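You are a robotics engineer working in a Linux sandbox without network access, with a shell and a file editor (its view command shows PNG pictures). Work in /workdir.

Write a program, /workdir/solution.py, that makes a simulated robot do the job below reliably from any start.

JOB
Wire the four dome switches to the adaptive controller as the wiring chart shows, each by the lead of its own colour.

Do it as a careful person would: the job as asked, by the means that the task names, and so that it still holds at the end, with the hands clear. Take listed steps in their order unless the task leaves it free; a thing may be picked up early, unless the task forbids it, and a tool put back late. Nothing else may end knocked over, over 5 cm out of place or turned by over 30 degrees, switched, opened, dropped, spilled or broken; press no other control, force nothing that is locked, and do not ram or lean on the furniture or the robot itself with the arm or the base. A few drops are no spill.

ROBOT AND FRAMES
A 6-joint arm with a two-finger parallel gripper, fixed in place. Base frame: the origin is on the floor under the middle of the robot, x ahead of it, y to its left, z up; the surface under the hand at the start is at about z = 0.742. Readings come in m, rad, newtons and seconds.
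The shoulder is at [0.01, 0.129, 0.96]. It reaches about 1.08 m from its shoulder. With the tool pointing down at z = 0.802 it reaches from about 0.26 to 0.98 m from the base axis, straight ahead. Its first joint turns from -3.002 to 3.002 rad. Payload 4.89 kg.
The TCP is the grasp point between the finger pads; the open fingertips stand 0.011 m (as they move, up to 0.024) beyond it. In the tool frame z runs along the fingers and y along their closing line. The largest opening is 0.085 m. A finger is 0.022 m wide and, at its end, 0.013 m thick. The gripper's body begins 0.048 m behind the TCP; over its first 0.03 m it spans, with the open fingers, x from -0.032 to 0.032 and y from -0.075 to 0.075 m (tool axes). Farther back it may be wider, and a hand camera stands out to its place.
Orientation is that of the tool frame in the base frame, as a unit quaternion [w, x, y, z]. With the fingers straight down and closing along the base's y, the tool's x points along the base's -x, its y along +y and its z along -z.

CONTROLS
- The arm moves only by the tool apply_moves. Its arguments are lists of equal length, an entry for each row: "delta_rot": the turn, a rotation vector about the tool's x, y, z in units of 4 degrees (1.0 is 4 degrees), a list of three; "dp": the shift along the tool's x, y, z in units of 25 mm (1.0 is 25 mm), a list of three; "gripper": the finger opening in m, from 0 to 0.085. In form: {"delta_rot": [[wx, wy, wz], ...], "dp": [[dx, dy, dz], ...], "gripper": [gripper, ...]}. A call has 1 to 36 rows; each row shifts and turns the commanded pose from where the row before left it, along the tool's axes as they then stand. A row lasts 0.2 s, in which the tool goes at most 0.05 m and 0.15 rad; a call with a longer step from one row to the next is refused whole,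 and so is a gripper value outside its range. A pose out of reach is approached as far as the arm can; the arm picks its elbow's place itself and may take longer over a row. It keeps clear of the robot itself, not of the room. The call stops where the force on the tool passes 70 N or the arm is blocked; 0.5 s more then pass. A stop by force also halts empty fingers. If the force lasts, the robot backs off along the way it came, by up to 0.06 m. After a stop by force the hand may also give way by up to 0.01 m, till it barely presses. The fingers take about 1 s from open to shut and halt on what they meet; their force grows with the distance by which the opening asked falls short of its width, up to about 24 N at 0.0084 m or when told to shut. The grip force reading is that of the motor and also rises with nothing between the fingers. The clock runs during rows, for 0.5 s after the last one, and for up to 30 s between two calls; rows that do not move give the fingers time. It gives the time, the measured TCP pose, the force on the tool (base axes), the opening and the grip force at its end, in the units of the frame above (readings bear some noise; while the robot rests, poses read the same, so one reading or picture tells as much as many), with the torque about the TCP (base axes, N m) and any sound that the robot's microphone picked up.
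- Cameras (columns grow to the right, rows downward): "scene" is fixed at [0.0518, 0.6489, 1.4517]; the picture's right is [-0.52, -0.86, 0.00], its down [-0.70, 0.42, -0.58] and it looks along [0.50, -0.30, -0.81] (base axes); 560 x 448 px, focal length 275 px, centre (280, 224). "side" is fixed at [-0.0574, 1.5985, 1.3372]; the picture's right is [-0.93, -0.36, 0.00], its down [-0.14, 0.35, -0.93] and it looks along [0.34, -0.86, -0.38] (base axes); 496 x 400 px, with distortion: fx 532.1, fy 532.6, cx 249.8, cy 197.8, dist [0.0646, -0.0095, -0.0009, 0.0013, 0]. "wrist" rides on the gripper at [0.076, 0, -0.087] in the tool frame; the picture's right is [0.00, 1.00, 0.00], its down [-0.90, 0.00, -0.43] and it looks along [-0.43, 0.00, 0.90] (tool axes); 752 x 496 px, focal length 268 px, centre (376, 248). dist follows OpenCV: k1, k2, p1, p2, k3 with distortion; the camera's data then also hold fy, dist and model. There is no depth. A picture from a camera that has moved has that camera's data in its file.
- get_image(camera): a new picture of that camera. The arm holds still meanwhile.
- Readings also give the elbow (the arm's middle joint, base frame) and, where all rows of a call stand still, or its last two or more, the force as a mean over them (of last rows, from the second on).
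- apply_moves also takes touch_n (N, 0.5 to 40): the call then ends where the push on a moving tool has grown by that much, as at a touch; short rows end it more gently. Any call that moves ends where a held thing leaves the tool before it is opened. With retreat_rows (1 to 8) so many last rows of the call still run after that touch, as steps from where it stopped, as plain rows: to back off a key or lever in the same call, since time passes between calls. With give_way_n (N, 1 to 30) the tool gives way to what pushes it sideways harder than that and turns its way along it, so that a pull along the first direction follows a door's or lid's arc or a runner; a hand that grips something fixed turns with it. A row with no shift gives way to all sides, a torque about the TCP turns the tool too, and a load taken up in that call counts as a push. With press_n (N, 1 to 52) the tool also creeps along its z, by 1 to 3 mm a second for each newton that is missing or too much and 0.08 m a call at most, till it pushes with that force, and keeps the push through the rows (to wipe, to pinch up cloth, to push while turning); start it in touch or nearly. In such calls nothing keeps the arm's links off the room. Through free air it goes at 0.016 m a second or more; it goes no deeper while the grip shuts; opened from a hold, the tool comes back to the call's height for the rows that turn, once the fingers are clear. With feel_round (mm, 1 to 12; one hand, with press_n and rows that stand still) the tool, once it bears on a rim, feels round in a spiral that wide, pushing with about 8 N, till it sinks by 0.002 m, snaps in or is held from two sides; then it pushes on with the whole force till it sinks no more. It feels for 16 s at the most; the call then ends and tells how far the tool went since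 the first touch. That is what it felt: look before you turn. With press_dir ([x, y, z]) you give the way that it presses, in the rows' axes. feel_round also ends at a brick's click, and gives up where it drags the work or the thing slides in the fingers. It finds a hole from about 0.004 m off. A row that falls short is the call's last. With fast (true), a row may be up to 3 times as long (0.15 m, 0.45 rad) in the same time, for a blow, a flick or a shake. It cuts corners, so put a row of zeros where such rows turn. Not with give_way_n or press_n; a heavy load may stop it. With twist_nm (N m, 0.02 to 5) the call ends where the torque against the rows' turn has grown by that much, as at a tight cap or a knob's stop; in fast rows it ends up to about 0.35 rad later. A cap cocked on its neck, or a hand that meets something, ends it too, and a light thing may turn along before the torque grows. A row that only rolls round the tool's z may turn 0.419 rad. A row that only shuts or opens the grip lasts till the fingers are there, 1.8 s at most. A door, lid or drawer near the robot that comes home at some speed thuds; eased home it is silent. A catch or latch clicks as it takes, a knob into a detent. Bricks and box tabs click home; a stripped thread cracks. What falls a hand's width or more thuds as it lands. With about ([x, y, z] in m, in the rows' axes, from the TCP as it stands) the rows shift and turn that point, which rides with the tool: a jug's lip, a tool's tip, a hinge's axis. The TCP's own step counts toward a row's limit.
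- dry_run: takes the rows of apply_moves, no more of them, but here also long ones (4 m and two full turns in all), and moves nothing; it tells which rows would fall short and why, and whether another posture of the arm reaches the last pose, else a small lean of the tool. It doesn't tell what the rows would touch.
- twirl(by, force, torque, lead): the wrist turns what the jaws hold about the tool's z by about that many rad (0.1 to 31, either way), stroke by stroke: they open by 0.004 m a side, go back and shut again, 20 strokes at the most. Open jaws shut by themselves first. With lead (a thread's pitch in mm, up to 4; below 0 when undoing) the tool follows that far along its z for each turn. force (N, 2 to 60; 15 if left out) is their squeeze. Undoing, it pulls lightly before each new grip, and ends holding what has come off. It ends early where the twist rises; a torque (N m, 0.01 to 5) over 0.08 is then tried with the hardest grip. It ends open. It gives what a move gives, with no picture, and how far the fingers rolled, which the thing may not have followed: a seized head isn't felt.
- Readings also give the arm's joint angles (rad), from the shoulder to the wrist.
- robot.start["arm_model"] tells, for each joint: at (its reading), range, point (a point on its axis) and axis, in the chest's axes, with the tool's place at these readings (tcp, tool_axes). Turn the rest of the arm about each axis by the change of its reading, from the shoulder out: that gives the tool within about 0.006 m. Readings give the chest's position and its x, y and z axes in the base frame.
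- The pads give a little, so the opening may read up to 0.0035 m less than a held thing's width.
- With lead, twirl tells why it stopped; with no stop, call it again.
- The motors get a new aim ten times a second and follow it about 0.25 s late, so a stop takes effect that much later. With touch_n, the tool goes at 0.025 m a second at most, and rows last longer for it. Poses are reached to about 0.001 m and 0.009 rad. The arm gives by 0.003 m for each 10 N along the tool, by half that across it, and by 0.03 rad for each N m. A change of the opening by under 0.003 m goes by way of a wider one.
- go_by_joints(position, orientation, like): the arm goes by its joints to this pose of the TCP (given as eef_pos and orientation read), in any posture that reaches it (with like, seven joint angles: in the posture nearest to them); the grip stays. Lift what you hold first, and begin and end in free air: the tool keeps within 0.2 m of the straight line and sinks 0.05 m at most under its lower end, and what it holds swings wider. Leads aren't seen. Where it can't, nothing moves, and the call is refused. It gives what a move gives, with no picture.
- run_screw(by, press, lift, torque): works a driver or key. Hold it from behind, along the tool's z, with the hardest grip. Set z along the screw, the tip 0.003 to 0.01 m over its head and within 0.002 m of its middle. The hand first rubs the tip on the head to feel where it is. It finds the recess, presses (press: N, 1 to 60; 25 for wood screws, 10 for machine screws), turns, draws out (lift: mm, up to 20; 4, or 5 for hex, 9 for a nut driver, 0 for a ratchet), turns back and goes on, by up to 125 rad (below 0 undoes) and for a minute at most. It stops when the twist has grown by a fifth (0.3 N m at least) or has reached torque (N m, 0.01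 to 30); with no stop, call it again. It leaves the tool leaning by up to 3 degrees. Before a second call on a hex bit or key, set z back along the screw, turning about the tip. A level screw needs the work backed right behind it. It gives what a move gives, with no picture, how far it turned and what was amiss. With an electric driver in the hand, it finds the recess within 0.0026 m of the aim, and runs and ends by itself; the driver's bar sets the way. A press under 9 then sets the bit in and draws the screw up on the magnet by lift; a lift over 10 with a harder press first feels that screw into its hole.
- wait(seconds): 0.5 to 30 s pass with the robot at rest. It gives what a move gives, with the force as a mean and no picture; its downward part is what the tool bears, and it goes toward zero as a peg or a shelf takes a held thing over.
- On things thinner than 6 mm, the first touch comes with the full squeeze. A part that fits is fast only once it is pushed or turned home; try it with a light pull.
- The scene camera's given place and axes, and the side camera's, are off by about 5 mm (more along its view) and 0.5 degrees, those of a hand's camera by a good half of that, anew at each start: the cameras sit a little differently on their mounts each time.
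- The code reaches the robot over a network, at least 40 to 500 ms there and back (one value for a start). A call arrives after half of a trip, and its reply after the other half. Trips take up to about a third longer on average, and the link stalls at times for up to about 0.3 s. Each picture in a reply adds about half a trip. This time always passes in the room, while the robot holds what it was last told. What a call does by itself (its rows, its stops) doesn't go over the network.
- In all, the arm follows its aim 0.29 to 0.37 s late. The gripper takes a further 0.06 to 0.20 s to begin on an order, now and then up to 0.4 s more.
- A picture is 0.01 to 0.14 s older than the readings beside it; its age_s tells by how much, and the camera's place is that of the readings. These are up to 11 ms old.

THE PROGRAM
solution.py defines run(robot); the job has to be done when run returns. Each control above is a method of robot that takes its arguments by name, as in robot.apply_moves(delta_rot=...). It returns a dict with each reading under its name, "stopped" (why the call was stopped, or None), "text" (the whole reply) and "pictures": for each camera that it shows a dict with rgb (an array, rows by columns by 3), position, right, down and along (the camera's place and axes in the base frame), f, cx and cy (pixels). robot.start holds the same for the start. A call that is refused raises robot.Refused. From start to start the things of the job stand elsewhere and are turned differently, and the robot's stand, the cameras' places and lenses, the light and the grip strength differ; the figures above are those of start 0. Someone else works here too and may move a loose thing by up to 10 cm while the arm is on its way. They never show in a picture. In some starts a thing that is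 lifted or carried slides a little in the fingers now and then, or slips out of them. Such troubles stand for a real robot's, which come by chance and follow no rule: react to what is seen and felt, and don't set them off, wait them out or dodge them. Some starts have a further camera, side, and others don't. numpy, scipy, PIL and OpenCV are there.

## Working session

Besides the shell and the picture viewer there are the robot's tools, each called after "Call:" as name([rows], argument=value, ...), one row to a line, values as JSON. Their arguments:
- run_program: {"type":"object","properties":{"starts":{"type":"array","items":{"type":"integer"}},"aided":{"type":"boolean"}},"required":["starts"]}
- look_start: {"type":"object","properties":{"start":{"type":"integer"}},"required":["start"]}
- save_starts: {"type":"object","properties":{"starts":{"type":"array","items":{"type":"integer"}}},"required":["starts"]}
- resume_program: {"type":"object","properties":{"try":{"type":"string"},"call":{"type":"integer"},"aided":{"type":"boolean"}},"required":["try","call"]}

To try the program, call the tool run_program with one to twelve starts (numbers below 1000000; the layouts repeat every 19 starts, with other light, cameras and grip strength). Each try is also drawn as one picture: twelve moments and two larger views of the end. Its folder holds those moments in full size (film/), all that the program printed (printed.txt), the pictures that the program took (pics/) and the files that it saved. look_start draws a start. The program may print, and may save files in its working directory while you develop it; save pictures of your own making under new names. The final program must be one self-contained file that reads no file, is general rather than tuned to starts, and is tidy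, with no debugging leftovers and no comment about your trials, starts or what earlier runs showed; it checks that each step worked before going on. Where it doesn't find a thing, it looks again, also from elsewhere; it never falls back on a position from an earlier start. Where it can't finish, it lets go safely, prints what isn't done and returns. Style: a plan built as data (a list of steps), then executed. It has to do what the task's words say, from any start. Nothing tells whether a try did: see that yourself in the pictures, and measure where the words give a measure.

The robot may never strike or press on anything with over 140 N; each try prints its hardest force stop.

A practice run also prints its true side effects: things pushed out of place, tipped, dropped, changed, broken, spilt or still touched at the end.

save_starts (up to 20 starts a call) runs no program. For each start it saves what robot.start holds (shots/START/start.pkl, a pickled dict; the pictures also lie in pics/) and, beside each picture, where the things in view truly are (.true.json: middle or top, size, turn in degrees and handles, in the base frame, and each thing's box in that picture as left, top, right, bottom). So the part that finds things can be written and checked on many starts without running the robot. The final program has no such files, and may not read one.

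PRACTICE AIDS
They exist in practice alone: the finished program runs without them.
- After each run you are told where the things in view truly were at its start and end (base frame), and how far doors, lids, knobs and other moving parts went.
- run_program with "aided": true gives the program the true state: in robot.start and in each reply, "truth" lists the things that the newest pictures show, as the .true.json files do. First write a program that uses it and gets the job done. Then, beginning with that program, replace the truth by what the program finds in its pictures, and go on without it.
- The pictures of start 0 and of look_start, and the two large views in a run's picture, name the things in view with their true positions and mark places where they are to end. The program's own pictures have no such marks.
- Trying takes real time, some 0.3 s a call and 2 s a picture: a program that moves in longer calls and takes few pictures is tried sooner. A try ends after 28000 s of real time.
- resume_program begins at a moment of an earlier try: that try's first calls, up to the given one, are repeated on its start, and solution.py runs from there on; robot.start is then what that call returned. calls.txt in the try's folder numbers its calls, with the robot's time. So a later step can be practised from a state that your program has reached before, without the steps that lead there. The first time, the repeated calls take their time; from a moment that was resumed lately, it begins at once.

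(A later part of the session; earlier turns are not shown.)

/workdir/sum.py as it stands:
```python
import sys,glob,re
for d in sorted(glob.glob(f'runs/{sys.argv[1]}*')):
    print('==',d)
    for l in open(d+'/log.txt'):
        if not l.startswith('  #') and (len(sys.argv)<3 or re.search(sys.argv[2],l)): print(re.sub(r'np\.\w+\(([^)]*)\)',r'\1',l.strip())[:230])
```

Call:
run_program(starts=[38,40,43,44,48,49,51,52], aided=true)

```text
start 38: the program ran to its end; ended at 720 s after 286 calls; force stops 0; side effects: none; picture: runs/018_start38/film.png
truly, at the start (base frame, m): green lead middle [0.38, 0.595, 0.744]; green plug middle [0.349, 0.786, 0.748], turned -76.0 degrees; green plug middle [0.411, 0.403, 0.748], turned -83.0 degrees; red lead middle [0.286, 0.594, 0.744]; red plug middle [0.261, 0.786, 0.748], turned -93.0 degrees; red plug middle [0.312, 0.402, 0.748], turned -94.0 degrees; blue lead middle [0.329, 0.525, 0.744]; blue plug middle [0.323, 0.72, 0.748], turned -100.0 degrees; blue plug middle [0.316, 0.333, 0.748], turned -65.0 degrees; yellow lead middle [0.421, 0.509, 0.744]; yellow plug middle [0.412, 0.703, 0.748], turned -111.0 degrees; yellow plug middle [0.429, 0.315, 0.748], turned -64.0 degrees; blue screwdriver middle [0.335, 0.19, 0.757], turned 0.0 degrees
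truly, at the end (base frame, m): green lead middle [0.371, 0.441, 0.755]; green plug middle [0.463, 0.525, 0.774], turned 90.0 degrees; green plug middle [0.463, 0.333, 0.774], turned -18.0 degrees; red lead middle [0.367, 0.561, 0.757]; red plug middle [0.463, 0.465, 0.774], turned -120.0 degrees; red plug middle [0.463, 0.647, 0.774], turned -57.0 degrees; blue lead middle [0.365, 0.495, 0.755]; blue plug middle [0.463, 0.403, 0.774], turned 161.0 degrees; blue plug middle [0.463, 0.555, 0.774], turned -121.0 degrees; yellow lead middle [0.365, 0.654, 0.756]; yellow plug middle [0.463, 0.717, 0.774], turned -102.0 degrees; yellow plug middle [0.463, 0.585, 0.774], turned -10.0 degrees; wiring chart middle [0.72, 0.57, 0.875], turned -98.0 degrees; green arcade button middle [0.464, 0.841, 0.759], turned 90.0 degrees; white arcade button middle [0.527, 0.841, 0.759], turned 90.0 degrees; encoder roller middle [0.506, 0.197, 0.76], turned -90.0 degrees
all four switches are wired as the chart shows

start 40: the program ran to its end; ended at 708 s after 304 calls; force stops 0; side effects: none; picture: runs/018_start40/film.png
truly, at the start (base frame, m): green lead middle [0.364, 0.588, 0.745]; green plug middle [0.411, 0.776, 0.748], turned -85.0 degrees; green plug middle [0.307, 0.404, 0.748], turned -167.0 degrees; red lead middle [0.348, 0.552, 0.744]; red plug middle [0.351, 0.744, 0.748], turned -108.0 degrees; red plug middle [0.341, 0.36, 0.748], turned -86.0 degrees; blue lead middle [0.369, 0.422, 0.744]; blue plug middle [0.409, 0.612, 0.748], turned -99.0 degrees; blue plug middle [0.328, 0.232, 0.748], turned -88.0 degrees; yellow lead middle [0.472, 0.469, 0.744]; yellow plug middle [0.466, 0.662, 0.748], turned -112.0 degrees; yellow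 plug middle [0.477, 0.275, 0.748], turned -65.0 degrees
truly, at the end (base frame, m): green lead middle [0.42, 0.392, 0.758]; green plug middle [0.513, 0.283, 0.774], turned -141.0 degrees; green plug middle [0.513, 0.475, 0.774], turned 156.0 degrees; red lead middle [0.419, 0.516, 0.754]; red plug middle [0.513, 0.597, 0.774], turned -44.0 degrees; red plug middle [0.513, 0.415, 0.774], turned -125.0 degrees; blue lead middle [0.414, 0.442, 0.755]; blue plug middle [0.513, 0.353, 0.774], turned -21.0 degrees; blue plug middle [0.513, 0.505, 0.774], turned -177.0 degrees; yellow lead middle [0.416, 0.586, 0.755]; yellow plug middle [0.513, 0.667, 0.774], turned -166.0 degrees; yellow plug middle [0.513, 0.535, 0.774], turned -90.0 degrees; wiring chart middle [0.783, 0.454, 0.875], turned -88.0 degrees; green arcade button middle [0.514, 0.791, 0.759], turned 90.0 degrees; white arcade button middle [0.577, 0.791, 0.759], turned 90.0 degrees; encoder roller middle [0.556, 0.147, 0.76], turned -90.0 degrees
all four switches are wired as the chart shows

start 43: the program ran to its end; ended at 703 s after 309 calls; force stops 0; side effects: none; picture: runs/018_start43/film.png
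truly, at the start (base frame, m): green lead middle [0.354, 0.651, 0.744]; green plug middle [0.359, 0.845, 0.748], turned -87.0 degrees; green plug middle [0.35, 0.457, 0.748], turned -94.0 degrees; red lead middle [0.457, 0.654, 0.745]; red plug middle [0.5, 0.844, 0.748], turned -103.0 degrees; red plug middle [0.411, 0.466, 0.748], turned 175.0 degrees; blue lead middle [0.522, 0.506, 0.744]; blue plug middle [0.526, 0.7, 0.748], turned -103.0 degrees; blue plug middle [0.518, 0.313, 0.748], turned -77.0 degrees; yellow lead middle [0.458, 0.586, 0.744]; yellow plug middle [0.432, 0.777, 0.748], turned -113.0 degrees; yellow plug middle [0.481, 0.393, 0.748], turned -61.0 degrees
truly, at the end (base frame, m): green lead middle [0.471, 0.493, 0.758]; green plug middle [0.563, 0.383, 0.774], turned -19.0 degrees; green plug middle [0.563, 0.575, 0.774], turned -42.0 degrees; red lead middle [0.469, 0.617, 0.756]; red plug middle [0.563, 0.697, 0.774], turned 92.0 degrees; red plug middle [0.563, 0.515, 0.774], turned -8.0 degrees; blue lead middle [0.464, 0.539, 0.754]; blue plug middle [0.563, 0.453, 0.774], turned -4.0 degrees; blue plug middle [0.563, 0.605, 0.774], turned 141.0 degrees; yellow lead middle [0.461, 0.709, 0.754]; yellow plug middle [0.563, 0.635, 0.774], turned -7.0 degrees; yellow plug middle [0.563, 0.767, 0.774], turned -91.0 degrees; wiring chart middle [0.815, 0.617, 0.875], turned -99.0 degrees; green arcade button middle [0.564, 0.891, 0.759], turned 90.0 degrees; white arcade button middle [0.627, 0.891, 0.759], turned 90.0 degrees; white arcade button middle [0.564, 0.953, 0.759], turned 90.0 degrees
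yellow lead: the plug slipped from the fingers
all four switches are wired as the chart shows

start 44: the program ran to its end; ended at 771 s after 360 calls; force stops 0; side effects: none; picture: runs/018_start44/film.png
truly, at the start (base frame, m): green lead middle [0.321, 0.508, 0.744]; green plug middle [0.313, 0.702, 0.748], turned -83.0 degrees; green plug middle [0.329, 0.314, 0.748], turned -90.0 degrees; red lead middle [0.425, 0.655, 0.744]; red plug middle [0.426, 0.849, 0.748], turned -101.0 degrees; red plug middle [0.423, 0.461, 0.748], turned -86.0 degrees; blue lead middle [0.495, 0.611, 0.744]; blue plug middle [0.491, 0.805, 0.748], turned -104.0 degrees; blue plug middle [0.498, 0.417, 0.748], turned -75.0 degrees; yellow lead middle [0.453, 0.492, 0.744]; yellow plug middle [0.494, 0.682, 0.748], turned -103.0 degrees; yellow plug middle [0.411, 0.303, 0.748], turned -68.0 degrees
truly, at the end (base frame, m): green lead middle [0.418, 0.473, 0.764]; green plug middle [0.513, 0.575, 0.774], turned 47.0 degrees; green plug middle [0.513, 0.383, 0.774], turned 27.0 degrees; red lead middle [0.421, 0.604, 0.756]; red plug middle [0.513, 0.515, 0.774], turned -166.0 degrees; red plug middle [0.513, 0.697, 0.774], turned -146.0 degrees; blue lead middle [0.417, 0.538, 0.754]; blue plug middle [0.513, 0.605, 0.774], turned -52.0 degrees; blue plug middle [0.513, 0.453, 0.774], turned -113.0 degrees; yellow lead middle [0.411, 0.71, 0.756]; yellow plug middle [0.513, 0.635, 0.774], turned 98.0 degrees; yellow plug middle [0.513, 0.767, 0.774], turned 155.0 degrees; wiring chart middle [0.747, 0.632, 0.875], turned -99.0 degrees; green arcade button middle [0.514, 0.891, 0.759], turned 90.0 degrees; white arcade button middle [0.577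, 0.891, 0.759], turned 90.0 degrees; encoder roller middle [0.556, 0.247, 0.76], turned -90.0 degrees
green lead: the green plug did not go into its jack
all four switches are wired as the chart shows

start 48: the program ran to its end; ended at 668 s after 307 calls; force stops 0; side effects: none; picture: runs/018_start48/film.png
truly, at the start (base frame, m): green lead middle [0.317, 0.641, 0.744]; green plug middle [0.303, 0.834, 0.748], turned -82.0 degrees; green plug middle [0.33, 0.447, 0.748], turned -89.0 degrees; red lead middle [0.466, 0.504, 0.744]; red plug middle [0.456, 0.697, 0.748], turned -98.0 degrees; red plug middle [0.474, 0.31, 0.748], turned -83.0 degrees; blue lead middle [0.393, 0.65, 0.744]; blue plug middle [0.404, 0.844, 0.748], turned -105.0 degrees; blue plug middle [0.381, 0.457, 0.748], turned -79.0 degrees; yellow lead middle [0.436, 0.661, 0.744]; yellow plug middle [0.46, 0.856, 0.748], turned -145.0 degrees; yellow plug middle [0.425, 0.469, 0.748], turned -46.0 degrees; encoder roller middle [0.556, 0.196, 0.76], turned -90.0 degrees; brass idler roller middle [0.55, 0.145, 0.76], turned -90.0 degrees; red ball middle [0.586, 0.077, 0.775], turned 90.0 degrees; trackball leaflet middle [0.759, 0.1, 0.875], turned -90.0 degrees
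truly, at the end (base frame, m): green lead middle [0.421, 0.492, 0.757]; green plug middle [0.513, 0.383, 0.774], turned -166.0 degrees; green plug middle [0.513, 0.575, 0.774], turned 84.0 degrees; red lead middle [0.426, 0.623, 0.754]; red plug middle [0.513, 0.515, 0.774], turned -90.0 degrees; red plug middle [0.513, 0.697, 0.774], turned 85.0 degrees; blue lead middle [0.415, 0.543, 0.755]; blue plug middle [0.513, 0.453, 0.774], turned -120.0 degrees; blue plug middle [0.513, 0.605, 0.774], turned 137.0 degrees; yellow lead middle [0.413, 0.688, 0.756]; yellow plug middle [0.513, 0.635, 0.774], turned -173.0 degrees; yellow plug middle [0.513, 0.767, 0.774], turned -38.0 degrees; wiring chart middle [0.751, 0.597, 0.875], turned -83.0 degrees; green arcade button middle [0.514, 0.891, 0.759], turned 90.0 degrees; white arcade button middle [0.577, 0.891, 0.759], turned 90.0 degrees; encoder roller middle [0.556, 0.247, 0.76], turned -90.0 degrees
all four switches are wired as the chart shows

start 49: the program ran to its end; ended at 582 s after 268 calls; force stops 0; side effects: none; picture: runs/018_start49/film.png
truly, at the start (base frame, m): green lead middle [0.249, 0.541, 0.744]; green plug middle [0.264, 0.733, 0.748], turned -89.0 degrees; green plug middle [0.239, 0.348, 0.748], turned -108.0 degrees; red lead middle [0.273, 0.628, 0.745]; red plug middle [0.308, 0.819, 0.748], turned -163.0 degrees; red plug middle [0.236, 0.438, 0.748], turned -99.0 degrees; blue lead middle [0.416, 0.66, 0.744]; blue plug middle [0.39, 0.853, 0.748], turned -96.0 degrees; blue plug middle [0.441, 0.468, 0.748], turned -70.0 degrees; yellow lead middle [0.414, 0.503, 0.745]; yellow plug middle [0.422, 0.697, 0.748], turned -88.0 degrees; yellow plug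 middle [0.419, 0.309, 0.748], turned 92.0 degrees
truly, at the end (base frame, m): green lead middle [0.371, 0.492, 0.757]; green plug middle [0.463, 0.383, 0.774], turned -94.0 degrees; green plug middle [0.463, 0.575, 0.774], turned 7.0 degrees; red lead middle [0.368, 0.619, 0.757]; red plug middle [0.463, 0.515, 0.774], turned -104.0 degrees; red plug middle [0.463, 0.697, 0.774], turned 84.0 degrees; blue lead middle [0.366, 0.539, 0.754]; blue plug middle [0.463, 0.605, 0.774], turned -125.0 degrees; blue plug middle [0.463, 0.453, 0.774], turned 149.0 degrees; yellow lead middle [0.361, 0.711, 0.754]; yellow plug middle [0.463, 0.635, 0.774], turned -88.0 degrees; yellow plug middle [0.463, 0.767, 0.774], turned -127.0 degrees; wiring chart middle [0.705, 0.62, 0.875], turned -95.0 degrees; green arcade button middle [0.464, 0.891, 0.759], turned 90.0 degrees; white arcade button middle [0.527, 0.891, 0.759], turned 90.0 degrees; encoder roller middle [0.506, 0.248, 0.76], turned -90.0 degrees
all four switches are wired as the chart shows

start 51: the program ran to its end; ended at 639 s after 302 calls; force stops 0; side effects: none; picture: runs/018_start51/film.png
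truly, at the start (base frame, m): green lead middle [0.258, 0.703, 0.744]; green plug middle [0.267, 0.897, 0.748], turned -88.0 degrees; green plug middle [0.249, 0.509, 0.748], turned -95.0 degrees; red lead middle [0.287, 0.583, 0.744]; red plug middle [0.316, 0.774, 0.748], turned -106.0 degrees; red plug middle [0.258, 0.391, 0.748], turned -94.0 degrees; blue lead middle [0.335, 0.723, 0.744]; blue plug middle [0.31, 0.917, 0.748], turned -93.0 degrees; blue plug middle [0.344, 0.53, 0.748], turned -81.0 degrees; yellow lead middle [0.394, 0.705, 0.744]; yellow plug middle [0.41, 0.898, 0.748], turned -119.0 degrees; yellow plug middle [0.378, 0.511, 0.748], turned -71.0 degrees; encoder roller middle [0.506, 0.246, 0.76], turned -90.0 degrees; encoder roller middle [0.506, 0.297, 0.76], turned -90.0 degrees; brass idler roller middle [0.5, 0.195, 0.76], turned -90.0 degrees; trackball leaflet middle [0.709, 0.15, 0.875], turned -90.0 degrees
truly, at the end (base frame, m): green lead middle [0.37, 0.542, 0.759]; green plug middle [0.463, 0.433, 0.774], turned -124.0 degrees; green plug middle [0.463, 0.625, 0.774], turned -4.0 degrees; red lead middle [0.368, 0.666, 0.756]; red plug middle [0.463, 0.565, 0.774], turned -116.0 degrees; red plug middle [0.463, 0.747, 0.774], turned 67.0 degrees; blue lead middle [0.364, 0.589, 0.755]; blue plug middle [0.463, 0.503, 0.774], turned 93.0 degrees; blue plug middle [0.463, 0.655, 0.774], turned 91.0 degrees; yellow lead middle [0.368, 0.746, 0.753]; yellow plug middle [0.463, 0.685, 0.774], turned 165.0 degrees; yellow plug middle [0.463, 0.817, 0.774], turned -90.0 degrees; wiring chart middle [0.694, 0.695, 0.875], turned -93.0 degrees; green arcade button middle [0.464, 0.941, 0.759], turned 90.0 degrees; white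 arcade button middle [0.527, 0.941, 0.759], turned 90.0 degrees; encoder roller middle [0.506, 0.297, 0.76], turned -90.0 degrees
yellow lead: the fingers came down on something
yellow lead: the fingers came down on something
yellow lead: the fingers came down on something
yellow lead: the fingers came down on something
all four switches are wired as the chart shows

start 52: the program ran to its end; ended at 648 s after 296 calls; force stops 0; side effects: none; picture: runs/018_start52/film.png
truly, at the start (base frame, m): green lead middle [0.447, 0.678, 0.744]; green plug middle [0.506, 0.863, 0.748], turned -109.0 degrees; green plug middle [0.388, 0.493, 0.748], turned -124.0 degrees; red lead middle [0.442, 0.605, 0.745]; red plug middle [0.452, 0.794, 0.748], turned -53.0 degrees; red plug middle [0.44, 0.413, 0.748], turned -72.0 degrees; blue lead middle [0.582, 0.568, 0.744]; blue plug middle [0.586, 0.762, 0.748], turned -103.0 degrees; blue plug middle [0.578, 0.374, 0.748], turned -77.0 degrees; yellow lead middle [0.543, 0.493, 0.744]; yellow plug middle [0.557, 0.686, 0.748], turned -118.0 degrees; yellow plug middle [0.528, 0.299, 0.748], turned -71.0 degrees
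truly, at the end (base frame, m): green lead middle [0.521, 0.494, 0.758]; green plug middle [0.613, 0.383, 0.774], turned 151.0 degrees; green plug middle [0.613, 0.575, 0.774], turned -2.0 degrees; red lead middle [0.517, 0.615, 0.756]; red plug middle [0.613, 0.515, 0.774], turned -121.0 degrees; red plug middle [0.612, 0.697, 0.774], turned 138.0 degrees; blue lead middle [0.518, 0.532, 0.753]; blue plug middle [0.613, 0.605, 0.774], turned -66.0 degrees; blue plug middle [0.613, 0.453, 0.774], turned -96.0 degrees; yellow lead middle [0.512, 0.714, 0.754]; yellow plug middle [0.613, 0.635, 0.774], turned -120.0 degrees; yellow plug middle [0.613, 0.767, 0.774], turned -90.0 degrees; wiring chart middle [0.852, 0.663, 0.875], turned -81.0 degrees; green arcade button middle [0.614, 0.891, 0.759], turned 90.0 degrees; white arcade button middle [0.677, 0.891, 0.759], turned 90.0 degrees; encoder roller middle [0.656, 0.247, 0.76], turned -90.0 degrees
all four switches are wired as the chart shows
```

```bash
cd /workdir && ls && wc -l src/*.py && cat mk.sh brief.sh && ls runs | tail -20
```

```text
base.py
brief.sh
cal0.py
col0.py
dev.py
ed.py
geo.py
lay.py
log.txt
mk.sh
mont.py
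off.py
ov.py
pics
runs
shots
solution.py
src
src_v1
src_v2
start0
sum.py
t_bias.py
t_fit.py
t_gap.py
t_gap2.py
t_hand.py
t_hang.py
t_lab.py
t_off.py
t_pl.py
t_pl2.py
t_raw.py
t_row.py
t_x.py
try1.py
try2.py
v
   42 src/00_head.py
   86 src/10_camera.py
   98 src/20_row.py
   65 src/25_chart.py
  214 src/30_plugs.py
  150 src/50_arm.py
  124 src/55_grasp.py
  449 src/60_job.py
   58 src/70_plan.py
 1286 total
#!/bin/sh
# mk.sh dev|final
cd /workdir
if [ "$1" = final ]; then cat src/*.py | grep -v '^ *log(' > solution.py; else cat src/*.py dev.py > solution.py; fi
python3 -c "import ast;ast.parse(open('solution.py').read())"
#!/bin/sh
python3 /workdir/sum.py "$1" 'STEP plug in one|landing|TROUBLE|room|push|grasp|pressed|END|gap .* (0\.[7-9]|[1-9][0-9.]*) [01]\.|gap .* 0\.[0-5][0-9]?$|examine .*None' | cut -c1-170 | paste -sd'|' | sed 's/|STEP/\nSTEP/g; s/|==/\n==/g; s/.heard: //g; s/STEP plug in one end of the //g; s/ lead at \(its\|the\) \(...\)[a-z]*/ \2/g; s/push 0.0 0.0 14/P/g; s/ \[snap..\?/s/g; s/grasp (0.003, 0.024, /g(/g'
014_start6
015_start12
015_start9
016_start20
016_start22
016_start23
016_start24
016_start25
016_start26
016_start27
016_start29
017_start24
018_start38
018_start40
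018_start43
018_start44
018_start48
018_start49
018_start51
018_start52
```

```bash
cd /workdir && cat src/00_head.py src/10_camera.py src/20_row.py src/25_chart.py
```

```text
"""Wires the four dome switches to the adaptive controller as the wiring chart shows."""
from dataclasses import dataclass, replace
from functools import cached_property, partial
from itertools import combinations, permutations, product

import cv2
import numpy as np
from scipy.optimize import least_squares, linear_sum_assignment
from scipy.spatial.transform import Rotation

COLOURS = ("red", "yellow", "green", "blue")
UP = np.array([0.0, 0.0, 1.0])
BENCH_Z = 0.742
BENCH_TINT = np.array([0.81, 0.93, 1.0])

# The row of boxes (m). Places along it count from the controller's middle, to the left.
SWITCH_PLACES = (0.192, 0.122, -0.122, -0.192)
CONTROLLER_PLACES = (0.06, 0.03, 0.0, -0.03, -0.06)
JACK_PLACES = SWITCH_PLACES + CONTROLLER_PLACES
ROW_HALF_LENGTH = 0.224
JACK_HEIGHT = 0.032
LABEL_HEIGHT = 0.0465
DOME_HEIGHT = 0.054
DOME_SETBACK = 0.031

# What the hand keeps out of: (reaches this far before the row, from and to along it, height).
KEEP_OUT = ((0.0015, -0.227, 0.227, 0.0565), (-0.012, -0.227, 0.227, 0.063), (0.03, 0.297, 1.0, 0.036),
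            (0.03, -1.0, -0.297, 0.036), (1.0, 0.315, 1.0, 0.036), (1.0, -1.0, -0.315, 0.036))

# A plug (m). Places along it count from the middle of its body, toward the pin.
PLUG_HALF, BODY_HALF, CHAMFER, PIN_TIP = 0.006, 0.013, 0.0015, 0.027
NECK = ((-0.013, 0.0042), (-0.023, 0.0027))

# The arm (m).
SHOULDER = np.array([0.06, 0.0, 0.96])
ARM_REACH = 0.80
WRIST_SIDE, WRIST_LINK, TOOL_LENGTH = 0.134, 0.10, 0.242
TOOL_DOWN = np.diag([-1.0, 1.0, -1.0])
TRAVEL_Z = BENCH_Z + 0.095
HANGING_HEIGHT, LEAD_SPAN = 0.44, 0.39
FINGER_TIP, PAD_HALF, FINGER_THICKNESS = 0.024, 0.011, 0.013
HOOK_PITCH = 0.6


# ---------------------------------------------------------------- pictures

def unit(v):
    return np.asarray(v, float) / np.linalg.norm(v)


def heading(yaw):
    return np.array([np.cos(yaw), np.sin(yaw), 0.0])


def wrap(angle):
    return (angle + np.pi) % (2 * np.pi) - np.pi


def colour_scores(rgb):
    """Maps from 0 to 1 of how strongly each pixel has each lead's colour; grey, bench and shadow give 0."""
    r, g, b = cv2.split(rgb)
    level = np.maximum(np.maximum(r, g), b) + 40.0
    excess = {"red": np.minimum(r - 2 * g + b, r - b) / 0.36,
              "yellow": np.minimum(1.5 * g - b - 0.5 * r, r - b) / 0.22,
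              "green": (g - np.maximum(r, b)) / 0.20,
              "blue": np.minimum(b - 1.7 * g + 0.7 * r, b - g) / 0.20}
    scores = {}
    for colour in COLOURS:
        strength = excess[colour] / level
        nearby = np.maximum(cv2.dilate(cv2.blur(strength, (2, 2)), np.ones((7, 7), np.uint8)), 0.75)
        scores[colour] = np.clip((strength / nearby - 0.2) / 0.5, 0, 1)
    return scores


class View:
    """One picture with its camera's geometry."""

    def __init__(self, picture, mount=None, gain=1.0):
        self.picture = picture
        self.rgb = np.asarray(picture["rgb"], np.float32) * np.float32(gain)
        self.f, self.centre = float(picture["f"]), np.array([picture["cx"], picture["cy"]], float)
        self.given_place = np.array(picture["position"], float)
        self.given_axes = np.stack([picture["right"], picture["down"], picture["along"]], axis=1).astype(float)
        self.remount(np.zeros(6) if mount is None else mount)

    def remount(self, mount):
        """Applies the shift and turn by which the camera sits off its given place."""
        self.place = self.given_place + self.given_axes @ mount[:3]
        self.axes = self.given_axes @ Rotation.from_rotvec(mount[3:]).as_matrix()

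    @cached_property
    def colours(self):
        return colour_scores(self.rgb)

    @cached_property
    def grey(self):
        return self.rgb.mean(axis=2)

    def depth(self, points):
        return (np.asarray(points) - self.place) @ self.axes[:, 2]

    def project(self, points):
        local = (np.asarray(points) - self.place) @ self.axes
        return self.centre + self.f * local[..., :2] / np.maximum(local[..., 2:], 1e-3)

    def ray(self, pixel):
        return self.axes @ np.append((np.asarray(pixel) - self.centre) / self.f, 1.0)

    def sample(self, image, points):
        """The image's values where the points (rows x columns x 3) appear; 0 outside it."""
        pixels = self.project(points).astype(np.float32)
        return cv2.remap(image, pixels[..., 0], pixels[..., 1], cv2.INTER_LINEAR)


def lattice(origin, right, down, columns, rows, step):
    """Points of a plane grid, rows x columns x 3."""
    u, v = np.meshgrid(np.arange(columns) * step, np.arange(rows) * step)
    return np.asarray(origin) + u[..., None] * right + v[..., None] * down


def peak(score):
    """The highest value of a map, and its column and row to a fraction of a cell."""
    _, best, _, (u, v) = cv2.minMaxLoc(score)
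    if not (0 < u < score.shape[1] - 1 and 0 < v < score.shape[0] - 1):
        return -1.0, u, v
    du, dv = (0.5 * (a - c) / min(a - 2 * best + c, -1e-9)
              for a, _, c in (score[v, u - 1:u + 2], score[v - 1:v + 2, u]))
    return best, u + du, v + dv


# ---------------------------------------------------------------- the row of boxes

@dataclass
class Row:
    """The row's front face: the foot of its middle, the heading into it, and its switches' colours from the left."""
    foot: np.ndarray
    yaw: float
    order: tuple

    @property
    def inward(self):
        return heading(self.yaw)

    @property
    def left(self):
        return heading(self.yaw + np.pi / 2)

    def at(self, before, along, height):
        return self.foot - before * self.inward + along * self.left + height * UP

    def before(self, points):
        return (self.foot - points) @ self.inward

    def along(self, points):
        return (points - self.foot) @ self.left

    def jack(self, place):
        return self.at(0.0, place, JACK_HEIGHT)


def find_row(view):
    """The row from its four domes, which stand on a line at known distances; None if they are not in view."""
    step, blobs = 0.002, []
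    points = lattice([-0.2, -1.1, BENCH_Z + DOME_HEIGHT], heading(0), heading(np.pi / 2), 650, 1100, step)
    disc = cv2.getStructuringElement(cv2.MORPH_ELLIPSE, (9, 9))
    for colour in COLOURS:
        mask = (view.sample(view.colours[colour], points) > 0.4).astype(np.uint8)
        mask = cv2.morphologyEx(cv2.morphologyEx(mask, cv2.MORPH_CLOSE, disc[2:-2, 2:-2]), cv2.MORPH_OPEN, disc)
        _, _, stats, middles = cv2.connectedComponentsWithStats(mask)
        blobs += [(colour, points[0, 0] + step * np.append(middle, 0.0))
                  for area, middle in zip(stats[1:, cv2.CC_STAT_AREA] * step ** 2, middles[1:]) if 0.0008 < area < 0.004]
    best, least = None, 0.012
    for first, last in combinations(blobs, 2):
        if first[0] == last[0] or abs(np.linalg.norm(first[1] - last[1]) - 2 * SWITCH_PLACES[0]) > 0.025:
            continue
        middle = (first[1] + last[1]) / 2
        if np.cross(middle, first[1] - middle)[2] < 0:
            first, last = last, first
        left = (first[1] - middle) / SWITCH_PLACES[0]
        domes = [min(blobs, key=lambda blob: np.linalg.norm(blob[1] - middle - place * left)) for place in SWITCH_PLACES]
        misfit = max(np.linalg.norm(dome[1] - middle - place * left) for dome, place in zip(domes, SWITCH_PLACES))
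        order = tuple(dome[0] for dome in domes)
        if misfit < least and len(set(order)) == 4:
            yaw = np.arctan2(-left[0], left[1])
            foot = np.mean([dome[1] for dome in domes], axis=0) - DOME_SETBACK * heading(yaw) - DOME_HEIGHT * UP
            best, least = Row(foot, yaw, order), misfit
    return best


def face_patch(view, row, middle, half_width, half_height, step):
    """An upright, square-on grey picture of a part of the front face."""
    corner = middle + half_width * row.left + half_height * UP
    columns, rows = (2 * round(half / step) + 1 for half in (half_width, half_height))
    return view.sample(view.grey, lattice(corner, -row.left, -UP, columns, rows, step))


def spot_jack(view, row, guess, ringed, radius):
    """The pixel of the jack within the radius of the guess, or None. It is a dark hole in a light ring or a light face."""
    step, half = 0.00025, 24
    distance = np.hypot(*np.mgrid[-half:half + 1, -half:half + 1]) * step
    light = (distance > 0.0022) & (distance < (0.005 if ringed else 1.0))
    model = cv2.GaussianBlur(light.astype(np.float32), (0, 0), 0.7 * view.depth(guess) / view.f / step)
    patch = face_patch(view, row, guess, radius + half * step, radius + half * step, step)
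    match, u, v = peak(cv2.matchTemplate(patch, model, cv2.TM_CCOEFF_NORMED))
    if match < 0.8:
        return None
    return view.project(guess + (radius - u * step) * row.left + (radius - v * step) * UP)


def fit_jacks(views, sightings, row):
    """The camera's mounting error, the row and its jacks' places that best explain the sightings (view, jack, pixel)."""
    def unpack(x):
        fitted = Row(row.foot + x[6:9], row.yaw + x[9], row.order)
        return x[:6], fitted, np.array([fitted.jack(place) for place in JACK_PLACES]) + x[10:].reshape(-1, 3)

    def misfit(x):
        mount, _, jacks = unpack(x)
        for view in views:
            view.remount(mount)
        seen = [(view.project(jacks[jack]) - pixel) / 0.2 for view, jack, pixel in sightings]
        return np.concatenate(seen + [x / spread])

    spread = np.repeat([0.003, 0.005, 0.02, 0.02, 0.0007], [3, 3, 3, 1, 3 * len(JACK_PLACES)])
    result = least_squares(misfit, np.zeros(len(spread)), x_scale=spread, loss="soft_l1", f_scale=2.0)
    error = 0.2 * np.abs(misfit(result.x)[:2 * len(sightings)]).mean()
    return *unpack(result.x), error


# ---------------------------------------------------------------- the wiring chart

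def word_shape(patch):
    """The light lettering on a dark patch, cut out and brought to one size and contrast."""
    dark, light = np.percentile(patch, [15, 97])
    ink = np.clip((patch - dark) / max(light - dark, 1.0), 0, 1).astype(np.float32)
    rows = np.flatnonzero((ink > 0.5).mean(axis=1) > 0.12)
    columns = np.flatnonzero((ink[rows] > 0.45).any(axis=0))
    if len(rows) < 5 or len(columns) < 20:
        return np.zeros(72 * 20)
    word = cv2.resize(ink[rows[0]:rows[-1] + 1, columns[0]:columns[-1] + 1], (72, 20), interpolation=cv2.INTER_AREA)
    word = cv2.GaussianBlur(word, (0, 0), 1.2) - cv2.GaussianBlur(word, (0, 0), 6.0)
    return unit(word.ravel() - word.mean() + 1e-9)


def jack_labels(view, row):
    """The shapes of the words over the controller's jacks."""
    white = view.rgb.min(axis=2)
    corners = [row.at(0.0, place + 0.0146, LABEL_HEIGHT + 0.006) for place in CONTROLLER_PLACES]
    return np.array([word_shape(view.sample(white, lattice(c, -row.left, -UP, 147, 61, 0.0002))) for c in corners])


def chart_words(view, row):
    """For each colour, the shape of the word on the dark plate that its line on the chart ends at."""
    slope = unit(0.6 * row.inward + 0.8 * UP)
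    points = lattice(row.at(-0.15, 0.4, 0.0) + 0.36 * slope, -row.left, -slope, 800, 400, 0.001)
    grey = view.sample(view.grey, points)
    colours = {colour: view.sample(view.colours[colour], points) for colour in COLOURS}
    paper = cv2.morphologyEx(grey, cv2.MORPH_CLOSE, np.ones((61, 61), np.uint8))
    outlines, _ = cv2.findContours((grey < 0.62 * paper).astype(np.uint8), cv2.RETR_LIST, cv2.CHAIN_APPROX_NONE)
    size, words = np.float32([[0, 0], [220, 0], [220, 80], [0, 80]]), {}
    for outline in outlines:
        solid = cv2.drawContours(np.zeros(grey.shape, np.uint8), [outline], 0, 1, cv2.FILLED)
        if not 1500 < cv2.countNonZero(solid) < 9000:
            continue
        solid = cv2.morphologyEx(solid, cv2.MORPH_OPEN, np.ones((21, 5), np.uint8))
        cells = np.argwhere(solid)[:, ::-1]
        if len(cells) < 1500:
            continue
        corners = np.float32([cells[np.argmax(cells @ way)] for way in ((-1, -1), (1, -1), (1, 1), (-1, 1))])
        width, height = np.linalg.norm(corners[[1, 3]] - corners[0], axis=1)
        if not 1.8 * height < width < 4.2 * height or cv2.contourArea(corners) < 0.85 * len(cells):
            continue
        u, v = np.int32((corners[0] + corners[3]) / 2)
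        strength = {colour: image[v - 4:v + 5, max(u - 22, 0):max(u - 5, 1)].mean() for colour, image in colours.items()}
        colour = max(strength, key=strength.get)
        if strength[colour] > 0.25:
            plate = cv2.warpPerspective(grey, cv2.getPerspectiveTransform(corners, size), (220, 80))
            words[colour] = word_shape(plate[8:-8, 6:-6])
    return words


def match_words(words, labels):
    """The controller's jack (counted from the left) for each colour, or None if the match is in doubt."""
    if len(words) < len(COLOURS):
        return None
    likeness = np.array([labels @ words[colour] for colour in COLOURS])
    _, jacks = linear_sum_assignment(likeness, maximize=True)
    ranked = np.sort(likeness, axis=1)
    log("chart", jacks, np.round(ranked[:, -1], 2), np.round(ranked[:, -2], 2))
    if (likeness[range(len(COLOURS)), jacks] < np.maximum(ranked[:, -2] + 0.1, 0.45)).any():
        return None
    return dict(zip(COLOURS, jacks.tolist()))
```

```bash
cd /workdir && cat src/30_plugs.py src/50_arm.py
```

```text
# ---------------------------------------------------------------- plugs and cables

@dataclass
class Plug:
    """The middle of a plug's body, the heading of its pin, the angle by which the pin points upward, and its roll."""
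    colour: str
    middle: np.ndarray
    yaw: float
    pitch: float = 0.0
    roll: float = 0.0
    score: float = 0.0

    @property
    def axes(self):
        return Rotation.from_euler("ZYX", [self.yaw, -self.pitch, self.roll]).as_matrix()

    @property
    def axis(self):
        return np.cos(self.pitch) * heading(self.yaw) + np.sin(self.pitch) * UP

    @property
    def tip(self):
        return self.middle + PIN_TIP * self.axis

    def place(self, shape):
        return self.middle + shape @ self.axes.T


def cone(*sections):
    """Points on the circles (place along the plug, radius) that bound a round part."""
    angles = np.linspace(0, 2 * np.pi, 16, endpoint=False)
    return np.array([(place, radius * np.cos(a), radius * np.sin(a)) for place, radius in sections for a in angles])


BODY_SHAPE = np.array([signs * ([BODY_HALF, PLUG_HALF, PLUG_HALF] - CHAMFER * (1 - axis))
                       for signs in product((-1, 1), repeat=3) for axis in np.eye(3)])
MIRRORED_SHAPE = 1.5 * BODY_SHAPE + [2.5 * BODY_HALF, 0.0, 0.0]
NECK_SHAPE, CABLE_FAN = cone(*NECK), cone((-0.023, 0.005), (-0.05, 0.01))


def find_tapes(view, row):
    """The stretches along the row that yellow tape covers; it runs across the whole bench."""
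    points = lattice(row.at(0.04, -0.4, 0.0), row.left, -row.inward, 800, 220, 0.001)
    taped = np.percentile(view.sample(view.colours["yellow"], points), 35, axis=0) > 0.3
    return np.flatnonzero(np.diff(taped, prepend=False, append=False)).reshape(-1, 2) * 0.001 - 0.4005


def lead_masks(view, row, tapes):
    """For each colour, where the picture shows it apart from the tape, and where tape or another lead may hide it."""
    taped = np.zeros(view.rgb.shape[:2], np.uint8)
    for first, last in tapes:
        for before in np.arange(-0.1, 0.3, 0.05):
            piece = [row.at(before + b, a, 0.0) for b, a in ((0, first), (0, last), (0.05, last), (0.05, first))]
            if view.depth(piece).min() > 0.03:
                cv2.fillConvexPoly(taped, np.int32(np.round(view.project(piece))), 1)
    taped = cv2.dilate(taped, np.ones((3, 3), np.uint8))
    shown = dict(view.colours, yellow=view.colours["yellow"] * (1 - taped))
    hidden = {}
    for colour in COLOURS:
        others = np.uint8(sum(shown[other] for other in COLOURS if other != colour) > 0.5)
        others = cv2.dilate(others, np.ones((3, 3), np.uint8)) | taped * (colour == "yellow")
        hidden[colour] = np.float32(others * (shown[colour] < 0.6))
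    return shown, hidden


def spots(ahead, aside):
    """Every pairing of the given places ahead and aside."""
    return np.array([(a, b) for a in ahead for b in aside], float)


class BenchMap:
    """A plan, a cell to the millimetre, of what all the views agree on at any of the heights."""

    def __init__(self, views, row, middle, half_sizes, heights):
        self.row = row
        self.corner = row.at(row.before(middle) - half_sizes[0], row.along(middle) - half_sizes[1], 0.0)
        rows, columns = (round(2000 * half) for half in half_sizes)
        layers = [{colour: (view.shown[colour], view.hidden[colour]) for colour in COLOURS} for view in views]
        self.shown, self.hidden = ({colour: np.zeros((rows, columns), np.float32) for colour in COLOURS} for _ in range(2))
        for height in heights:
            points = lattice(self.corner + height * UP, row.left, -row.inward, columns, rows, 0.001)
            pixels = [np.float32(view.project(points)) for view in views]
            for colour, (k, plan) in product(COLOURS, enumerate((self.shown, self.hidden))):
                seen = [cv2.remap(layer[colour][k], p, None, cv2.INTER_LINEAR) for layer, p in zip(layers, pixels)]
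                plan[colour] = np.maximum(plan[colour], np.min(seen, axis=0))

    def cell(self, point):
        return 1000 * np.array([[(point - self.corner) @ self.row.left, (self.corner - point) @ self.row.inward]])

    def others(self, colour):
        return np.max([self.shown[other] for other in COLOURS if other != colour], axis=0)

    def other_plugs(self, colour):
        """The parts of other leads that are thicker than a cable."""
        disc = cv2.getStructuringElement(cv2.MORPH_ELLIPSE, (7, 7))
        return np.max([cv2.morphologyEx(self.shown[other], cv2.MORPH_OPEN, disc) for other in COLOURS if other != colour], axis=0)

    def probe(self, image, cells, yaw, offsets):
        """The image's values at the offsets (mm ahead and to the left) from each cell."""
        sin, cos = np.sin(yaw - self.row.yaw), np.cos(yaw - self.row.yaw)
        places = np.float32(cells[:, None] + offsets @ [[sin, -cos], [cos, sin]])
        return cv2.remap(image, places, None, cv2.INTER_LINEAR)

    def cable(self, plug):
        """Places on the cable behind a plug: the point, the heading toward the plug, and the way from its middle."""
        point, yaw, track = plug.middle - 0.023 * heading(plug.yaw), plug.yaw, []
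        own = self.shown[plug.colour]
        for way in np.arange(0.029, 0.105, 0.006):
            turns = np.linspace(-0.4, 0.4, 17)
            support = [self.probe(own, self.cell(point), yaw + turn, spots(range(-15, -2), (-1, 0, 1))).mean() for turn in turns]
            if max(support) < 0.25:
                break
            yaw += turns[np.argmax(support - 0.2 * np.abs(turns))]
            point = point - 0.006 * heading(yaw)
            track.append((point, yaw, way))
        return track

    def plugs(self, colour):
        """The places that look like a plug: a body of this colour, clear at its sides and front, with a cable behind."""
        shown, hidden = self.shown[colour], self.hidden[colour]
        maybe, surely = np.maximum(shown, 0.55 * hidden), np.maximum(shown, 0.1 * hidden)
        thick = (cv2.GaussianBlur(maybe, (0, 0), 3.0) > 0.62) & (cv2.GaussianBlur(shown, (0, 0), 5.0) > 0.2)
        cells = np.argwhere(thick)[:, ::-1]
        cells = cells[cells.sum(axis=1) % 2 == 0][:30000]
        if not len(cells):
            return []
        body, yaws, scores = range(-12, 13, 3), np.linspace(-np.pi, np.pi, 48, endpoint=False), []
        for yaw in yaws:
            left, right = (self.probe(maybe, cells, yaw, spots(body, (3.5 * side, 5 * side))).mean(axis=1) for side in (1, -1))
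            sides, front, waist = (self.probe(surely, cells, yaw, spots(*part)).mean(axis=1) for part in (
                (body, (-12, -9, 9, 12)), ((14.5, 16, 19), (-5, -2, 2, 5)), ((-15, -18, -21), (-6, 6))))
            neck = self.probe(maybe, cells, yaw, spots((-15, -18, -21), (-1, 1))).mean(axis=1)
            tail = self.probe(shown, cells, yaw, spots((-44, -52, -60), range(-24, 25, 2))).max(axis=1)
            scores.append((np.minimum(left, right) - 0.8 * sides - 0.6 * front - 0.3 * (waist + 1 - neck)) * (tail > 0.5))
        best, found = np.max(scores, axis=0), []
        while best.max() > 0.4:
            k = best.argmax()
            middle = self.corner + 0.001 * (cells[k, 0] * self.row.left - cells[k, 1] * self.row.inward) + PLUG_HALF * UP
            found.append(Plug(colour, middle, yaws[np.argmax(scores, axis=0)[k]], score=float(best[k])))
            best[np.linalg.norm(cells - cells[k], axis=1) < 16] = 0
        return found


def outside(view, pixels, points):
    """How far each pixel lies outside the outline of a convex body with these corner points."""
    corners = view.project(points)
    corners = corners[cv2.convexHull(np.float32(corners), returnPoints=False)[:, 0]]
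    normals = (np.roll(corners, -1, axis=0) - corners) @ [[0, -1], [1, 0]]
    normals /= np.linalg.norm(normals, axis=1, keepdims=True) + 1e-12
    return (pixels @ normals.T - (corners * normals).sum(axis=1)).max(axis=1)


def outside_plug(view, pixels, plug):
    return np.minimum(*(outside(view, pixels, plug.place(shape)) for shape in (BODY_SHAPE, NECK_SHAPE)))


def hide(view, colour, points, but=None):
    """Leaves the outline of a convex body out of the fits for a colour, but not the outline of a second body."""
    mask = np.zeros(view.rgb.shape[:2], np.uint8)
    for value, corners in enumerate((points, but)):
        if corners is not None:
            cv2.fillConvexPoly(mask, cv2.convexHull(np.int32(np.round(view.project(corners)))), 1 - value)
    view.hidden[colour] = np.maximum(view.hidden[colour], mask)


def plug_window(view, plug):
    """The pixels on and around a plug that nothing hides, and how far each shows its colour."""
    scale = view.f / max(view.depth(plug.middle), 0.05)
    cells = np.int32(view.project(plug.middle)) + np.argwhere(np.ones((round(0.06 * scale),) * 2)) - round(0.03 * scale)
    cells = cells[((cells >= 0) & (cells < view.rgb.shape[1::-1])).all(axis=1)]
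    cells = cells[(outside_plug(view, cells, plug) < 0.004 * scale) & (outside(view, cells, plug.place(CABLE_FAN)) > 0)]
    cells = cells[view.hidden[plug.colour][cells[:, 1], cells[:, 0]] == 0]
    return cells, view.shown[plug.colour][cells[:, 1], cells[:, 0]]


def fit_plug(views, guess, doubts):
    """The plug whose outline best matches the views. Doubts gives a plug's departures from what else is known of it."""
    def unpack(x):
        return Plug(guess.colour, guess.middle + 0.001 * x[:3], *([guess.yaw, guess.pitch, guess.roll] + x[3:6] * [0.05, 0.05, 0.2]))

    def misfit(x, windows):
        plug = unpack(x)
        parts = [(0.5 - 0.5 * np.tanh(outside_plug(view, cells, plug) - np.tanh(x[6])) - seen) / 0.4
                 for view, (cells, seen) in zip(views, windows)]
        return np.concatenate(parts + [[x[6] / 0.4], doubts(plug)])

    x = np.zeros(7)
    for _ in range(3):
        windows = [plug_window(view, unpack(x)) for view in views]
        if min(seen.sum() for _, seen in windows) < 150:
            return replace(guess, score=0.0)
        result = least_squares(misfit, x, args=(windows,), loss="soft_l1", max_nfev=12, xtol=1e-3)
        x = result.x
    wrong = np.abs(result.fun[:sum(len(cells) for cells, _ in windows)]) > 1.25
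    return replace(unpack(x), score=1.0 - 2.5 * wrong.mean())


def fit_loose(views, guess):
    """A plug seen from two sides. One that is nearly flat on the bench is taken to lie flat on it."""
    level = guess.middle[2]
    plug = fit_plug(views, guess, lambda plug: [(plug.middle[2] - level) / 0.01, plug.pitch / 0.3, plug.roll])
    if plug.middle[2] < BENCH_Z + PLUG_HALF + 0.0008 and abs(plug.pitch) < 0.045:
        plug.middle[2], plug.pitch = BENCH_Z + PLUG_HALF, 0.0
    return plug


def fit_sliding(views, guess, aside):
    """A plug that can only have moved along its own axis, and by about the given distance to the side."""
    def doubts(plug):
        turns = np.array([plug.yaw - guess.yaw, plug.pitch - guess.pitch]) / 0.002
        return np.r_[(plug.middle - guess.middle) @ guess.axes / [0.01, aside, 0.00005], turns, (plug.roll - guess.roll) / 0.2]
    return fit_plug(views, guess, doubts)


# ---------------------------------------------------------------- the arm

class Trouble(Exception):
    """A step did not work; the text says what was seen or felt."""


@dataclass
class Pose:
    """A place of the TCP. Yaw heads the side facing away from the camera; pitch and roll swing the fingers ahead and left."""
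    place: np.ndarray
    yaw: float
    pitch: float = 0.0
    roll: float = 0.0

    @property
    def axes(self):
        return Rotation.from_euler("ZXY", [self.yaw, self.roll, -self.pitch]).as_matrix() @ TOOL_DOWN

    @property
    def angles(self):
        return np.array([self.yaw, self.pitch, self.roll])

    def shifted(self, by):
        return Pose(self.place + by, self.yaw, self.pitch, self.roll)

    def at_height(self, z):
        return self.shifted((z - self.place[2]) * UP)

    @property
    def lean(self):
        """Pitch and roll as one complex number that points, in the base's plan, the way that the fingers swing."""
        return complex(self.pitch, self.roll) * np.exp(1j * self.yaw)

    def toward(self, goal, share):
        yaw = self.yaw + share * (goal.yaw - self.yaw)
        swing = (self.lean + share * (goal.lean - self.lean)) * np.exp(-1j * yaw)
        return Pose(self.place + share * (goal.place - self.place), yaw, swing.real, swing.imag)


def pose_from(place, axes, near_yaw):
    yaw, roll, pitch = Rotation.from_matrix(axes @ TOOL_DOWN).as_euler("ZXY")
    return Pose(np.array(place, float), near_yaw + wrap(yaw - near_yaw), -pitch, roll)


def arm_bearing(point):
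    """The first joint's angle with the wrist at this point, and how far out the wrist then is."""
    offset = (point - SHOULDER)[:2]
    out = np.sqrt(max(offset @ offset - WRIST_SIDE ** 2, 1e-6))
    return np.arctan2(offset[1], offset[0]) - np.arctan2(WRIST_SIDE, out), out


def in_reach(pose):
    along = pose.axes[:, 2]
    wrist = pose.place - TOOL_LENGTH * along
    bearing, out = arm_bearing(wrist)
    link = unit([-along[2], along @ heading(bearing)])
    return np.linalg.norm([out, wrist[2] - SHOULDER[2]] - WRIST_LINK * link) < ARM_REACH


def leaned(pose):
    """The pose with the fingers swung away from the robot, and if need be drawn nearer, until the arm reaches it."""
    bearing, lean, result = arm_bearing(pose.place)[0], 0.0, pose
    while not in_reach(result):
        lean, place = (lean + 0.05, result.place) if lean < 0.5 else (lean, result.place - 0.01 * heading(bearing))
        result = Pose(place, pose.yaw, pose.pitch + lean * np.cos(bearing - pose.yaw), pose.roll + lean * np.sin(bearing - pose.yaw))
    return result


def usable_yaw(yaw, point):
    """The same heading, counted so that the last joint stays within its range."""
    bearing = arm_bearing(point)[0]
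    return bearing + np.clip(wrap(yaw - bearing), -2.98, 2.98)


class Arm:
    """Moves by absolute poses. The robot takes steps from its own aim, so that aim is tracked here."""

    def __init__(self, robot):
        self.robot, self.opening, self.heard = robot, 0.085, []
        self.aim = Pose(np.zeros(3), 0.0)
        self.note(robot.start)
        self.aim = self.pose

    def note(self, reply):
        w, x, y, z = reply["orientation"]
        self.pose = pose_from(reply["eef_pos"], Rotation.from_quat([x, y, z, w]).as_matrix(), self.aim.yaw)
        self.force = np.array(reply.get("mean force") or reply["wrist_force"], float)
        self.width = reply["gripper_width"]
        self.heard += [line for line in reply["text"].splitlines() if line.startswith("heard")]

    def move(self, *poses, step=0.04, turn=0.14, opening=None, rest=1, **guards):
        """Goes through the poses on straight lines. Returns why it stopped early, or None."""
        self.opening = self.opening if opening is None else opening
        path = [self.aim]
        for goal in poses:
            last = path[-1]
            swing = abs(goal.yaw - last.yaw) + abs(goal.lean - last.lean)
            count = int(max(np.linalg.norm(goal.place - last.place) / step, swing / turn)) + 1
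            path += [last.toward(goal, k / count) for k in range(1, count + 1)]
        path += [path[-1]] * rest
        for first in range(0, len(path) - 1, 36):
            part = path[first:first + 37]
            pairs = [(a.axes, b.axes, b.place - a.place) for a, b in zip(part, part[1:])]
            reply = self.robot.apply_moves(
                delta_rot=[(Rotation.from_matrix(a.T @ b).as_rotvec() / np.radians(4)).tolist() for a, b, _ in pairs],
                dp=[(a.T @ shift / 0.025).tolist() for a, _, shift in pairs],
                gripper=[float(self.opening)] * len(pairs), **guards)
            self.note(reply)
            stopped = reply["stopped"] or ("out of reach" if "out of reach" in reply["text"] else None)
            if stopped:
                self.aim = self.pose
                return stopped
            self.aim = part[-1]
        return None

    def settle(self, goal, within=0.0005, tries=3, step=0.02):
        """Goes to a pose in free air and takes out what error the readings then show."""
        self.move(goal, step=step)
        for _ in range(tries):
            if np.linalg.norm(self.pose.place - goal.place) < within and np.abs(self.pose.angles - goal.angles).max() < 0.012:
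                return
            self.aim = self.pose
            self.move(goal, step=step)

    def travel(self, goal, opening=None, step=0.04):
        """Goes to a pose by way of the height at which the hand clears everything on the bench."""
        way = [pose.at_height(TRAVEL_Z) for pose in (self.aim, goal) if pose.place[2] < TRAVEL_Z - 0.001]
        if opening is not None and self.aim.place[2] < TRAVEL_Z - 0.001:
            self.move(way.pop(0), step=step, rest=0)
        stopped = self.move(*way, goal, step=step, opening=opening, rest=2)
        if stopped or np.linalg.norm(self.pose.place - goal.place) > 0.01:
            self.aim = self.pose
            raise Trouble(f"the hand did not get to {np.round(goal.place, 3)}")

    def grip(self, opening):
        self.move(opening=opening, rest=3)

    @property
    def holding(self):
        return self.opening == 0.0 and self.width > 0.008

    def carry(self, *poses, step=0.012, **guards):
        """Takes a held plug through the poses."""
        stopped = self.move(*poses, step=step, **guards)
        if not self.holding:
            raise Trouble("the plug slipped from the fingers")
        if stopped:
            raise Trouble(f"the hand was held up with the plug ({stopped})")
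```

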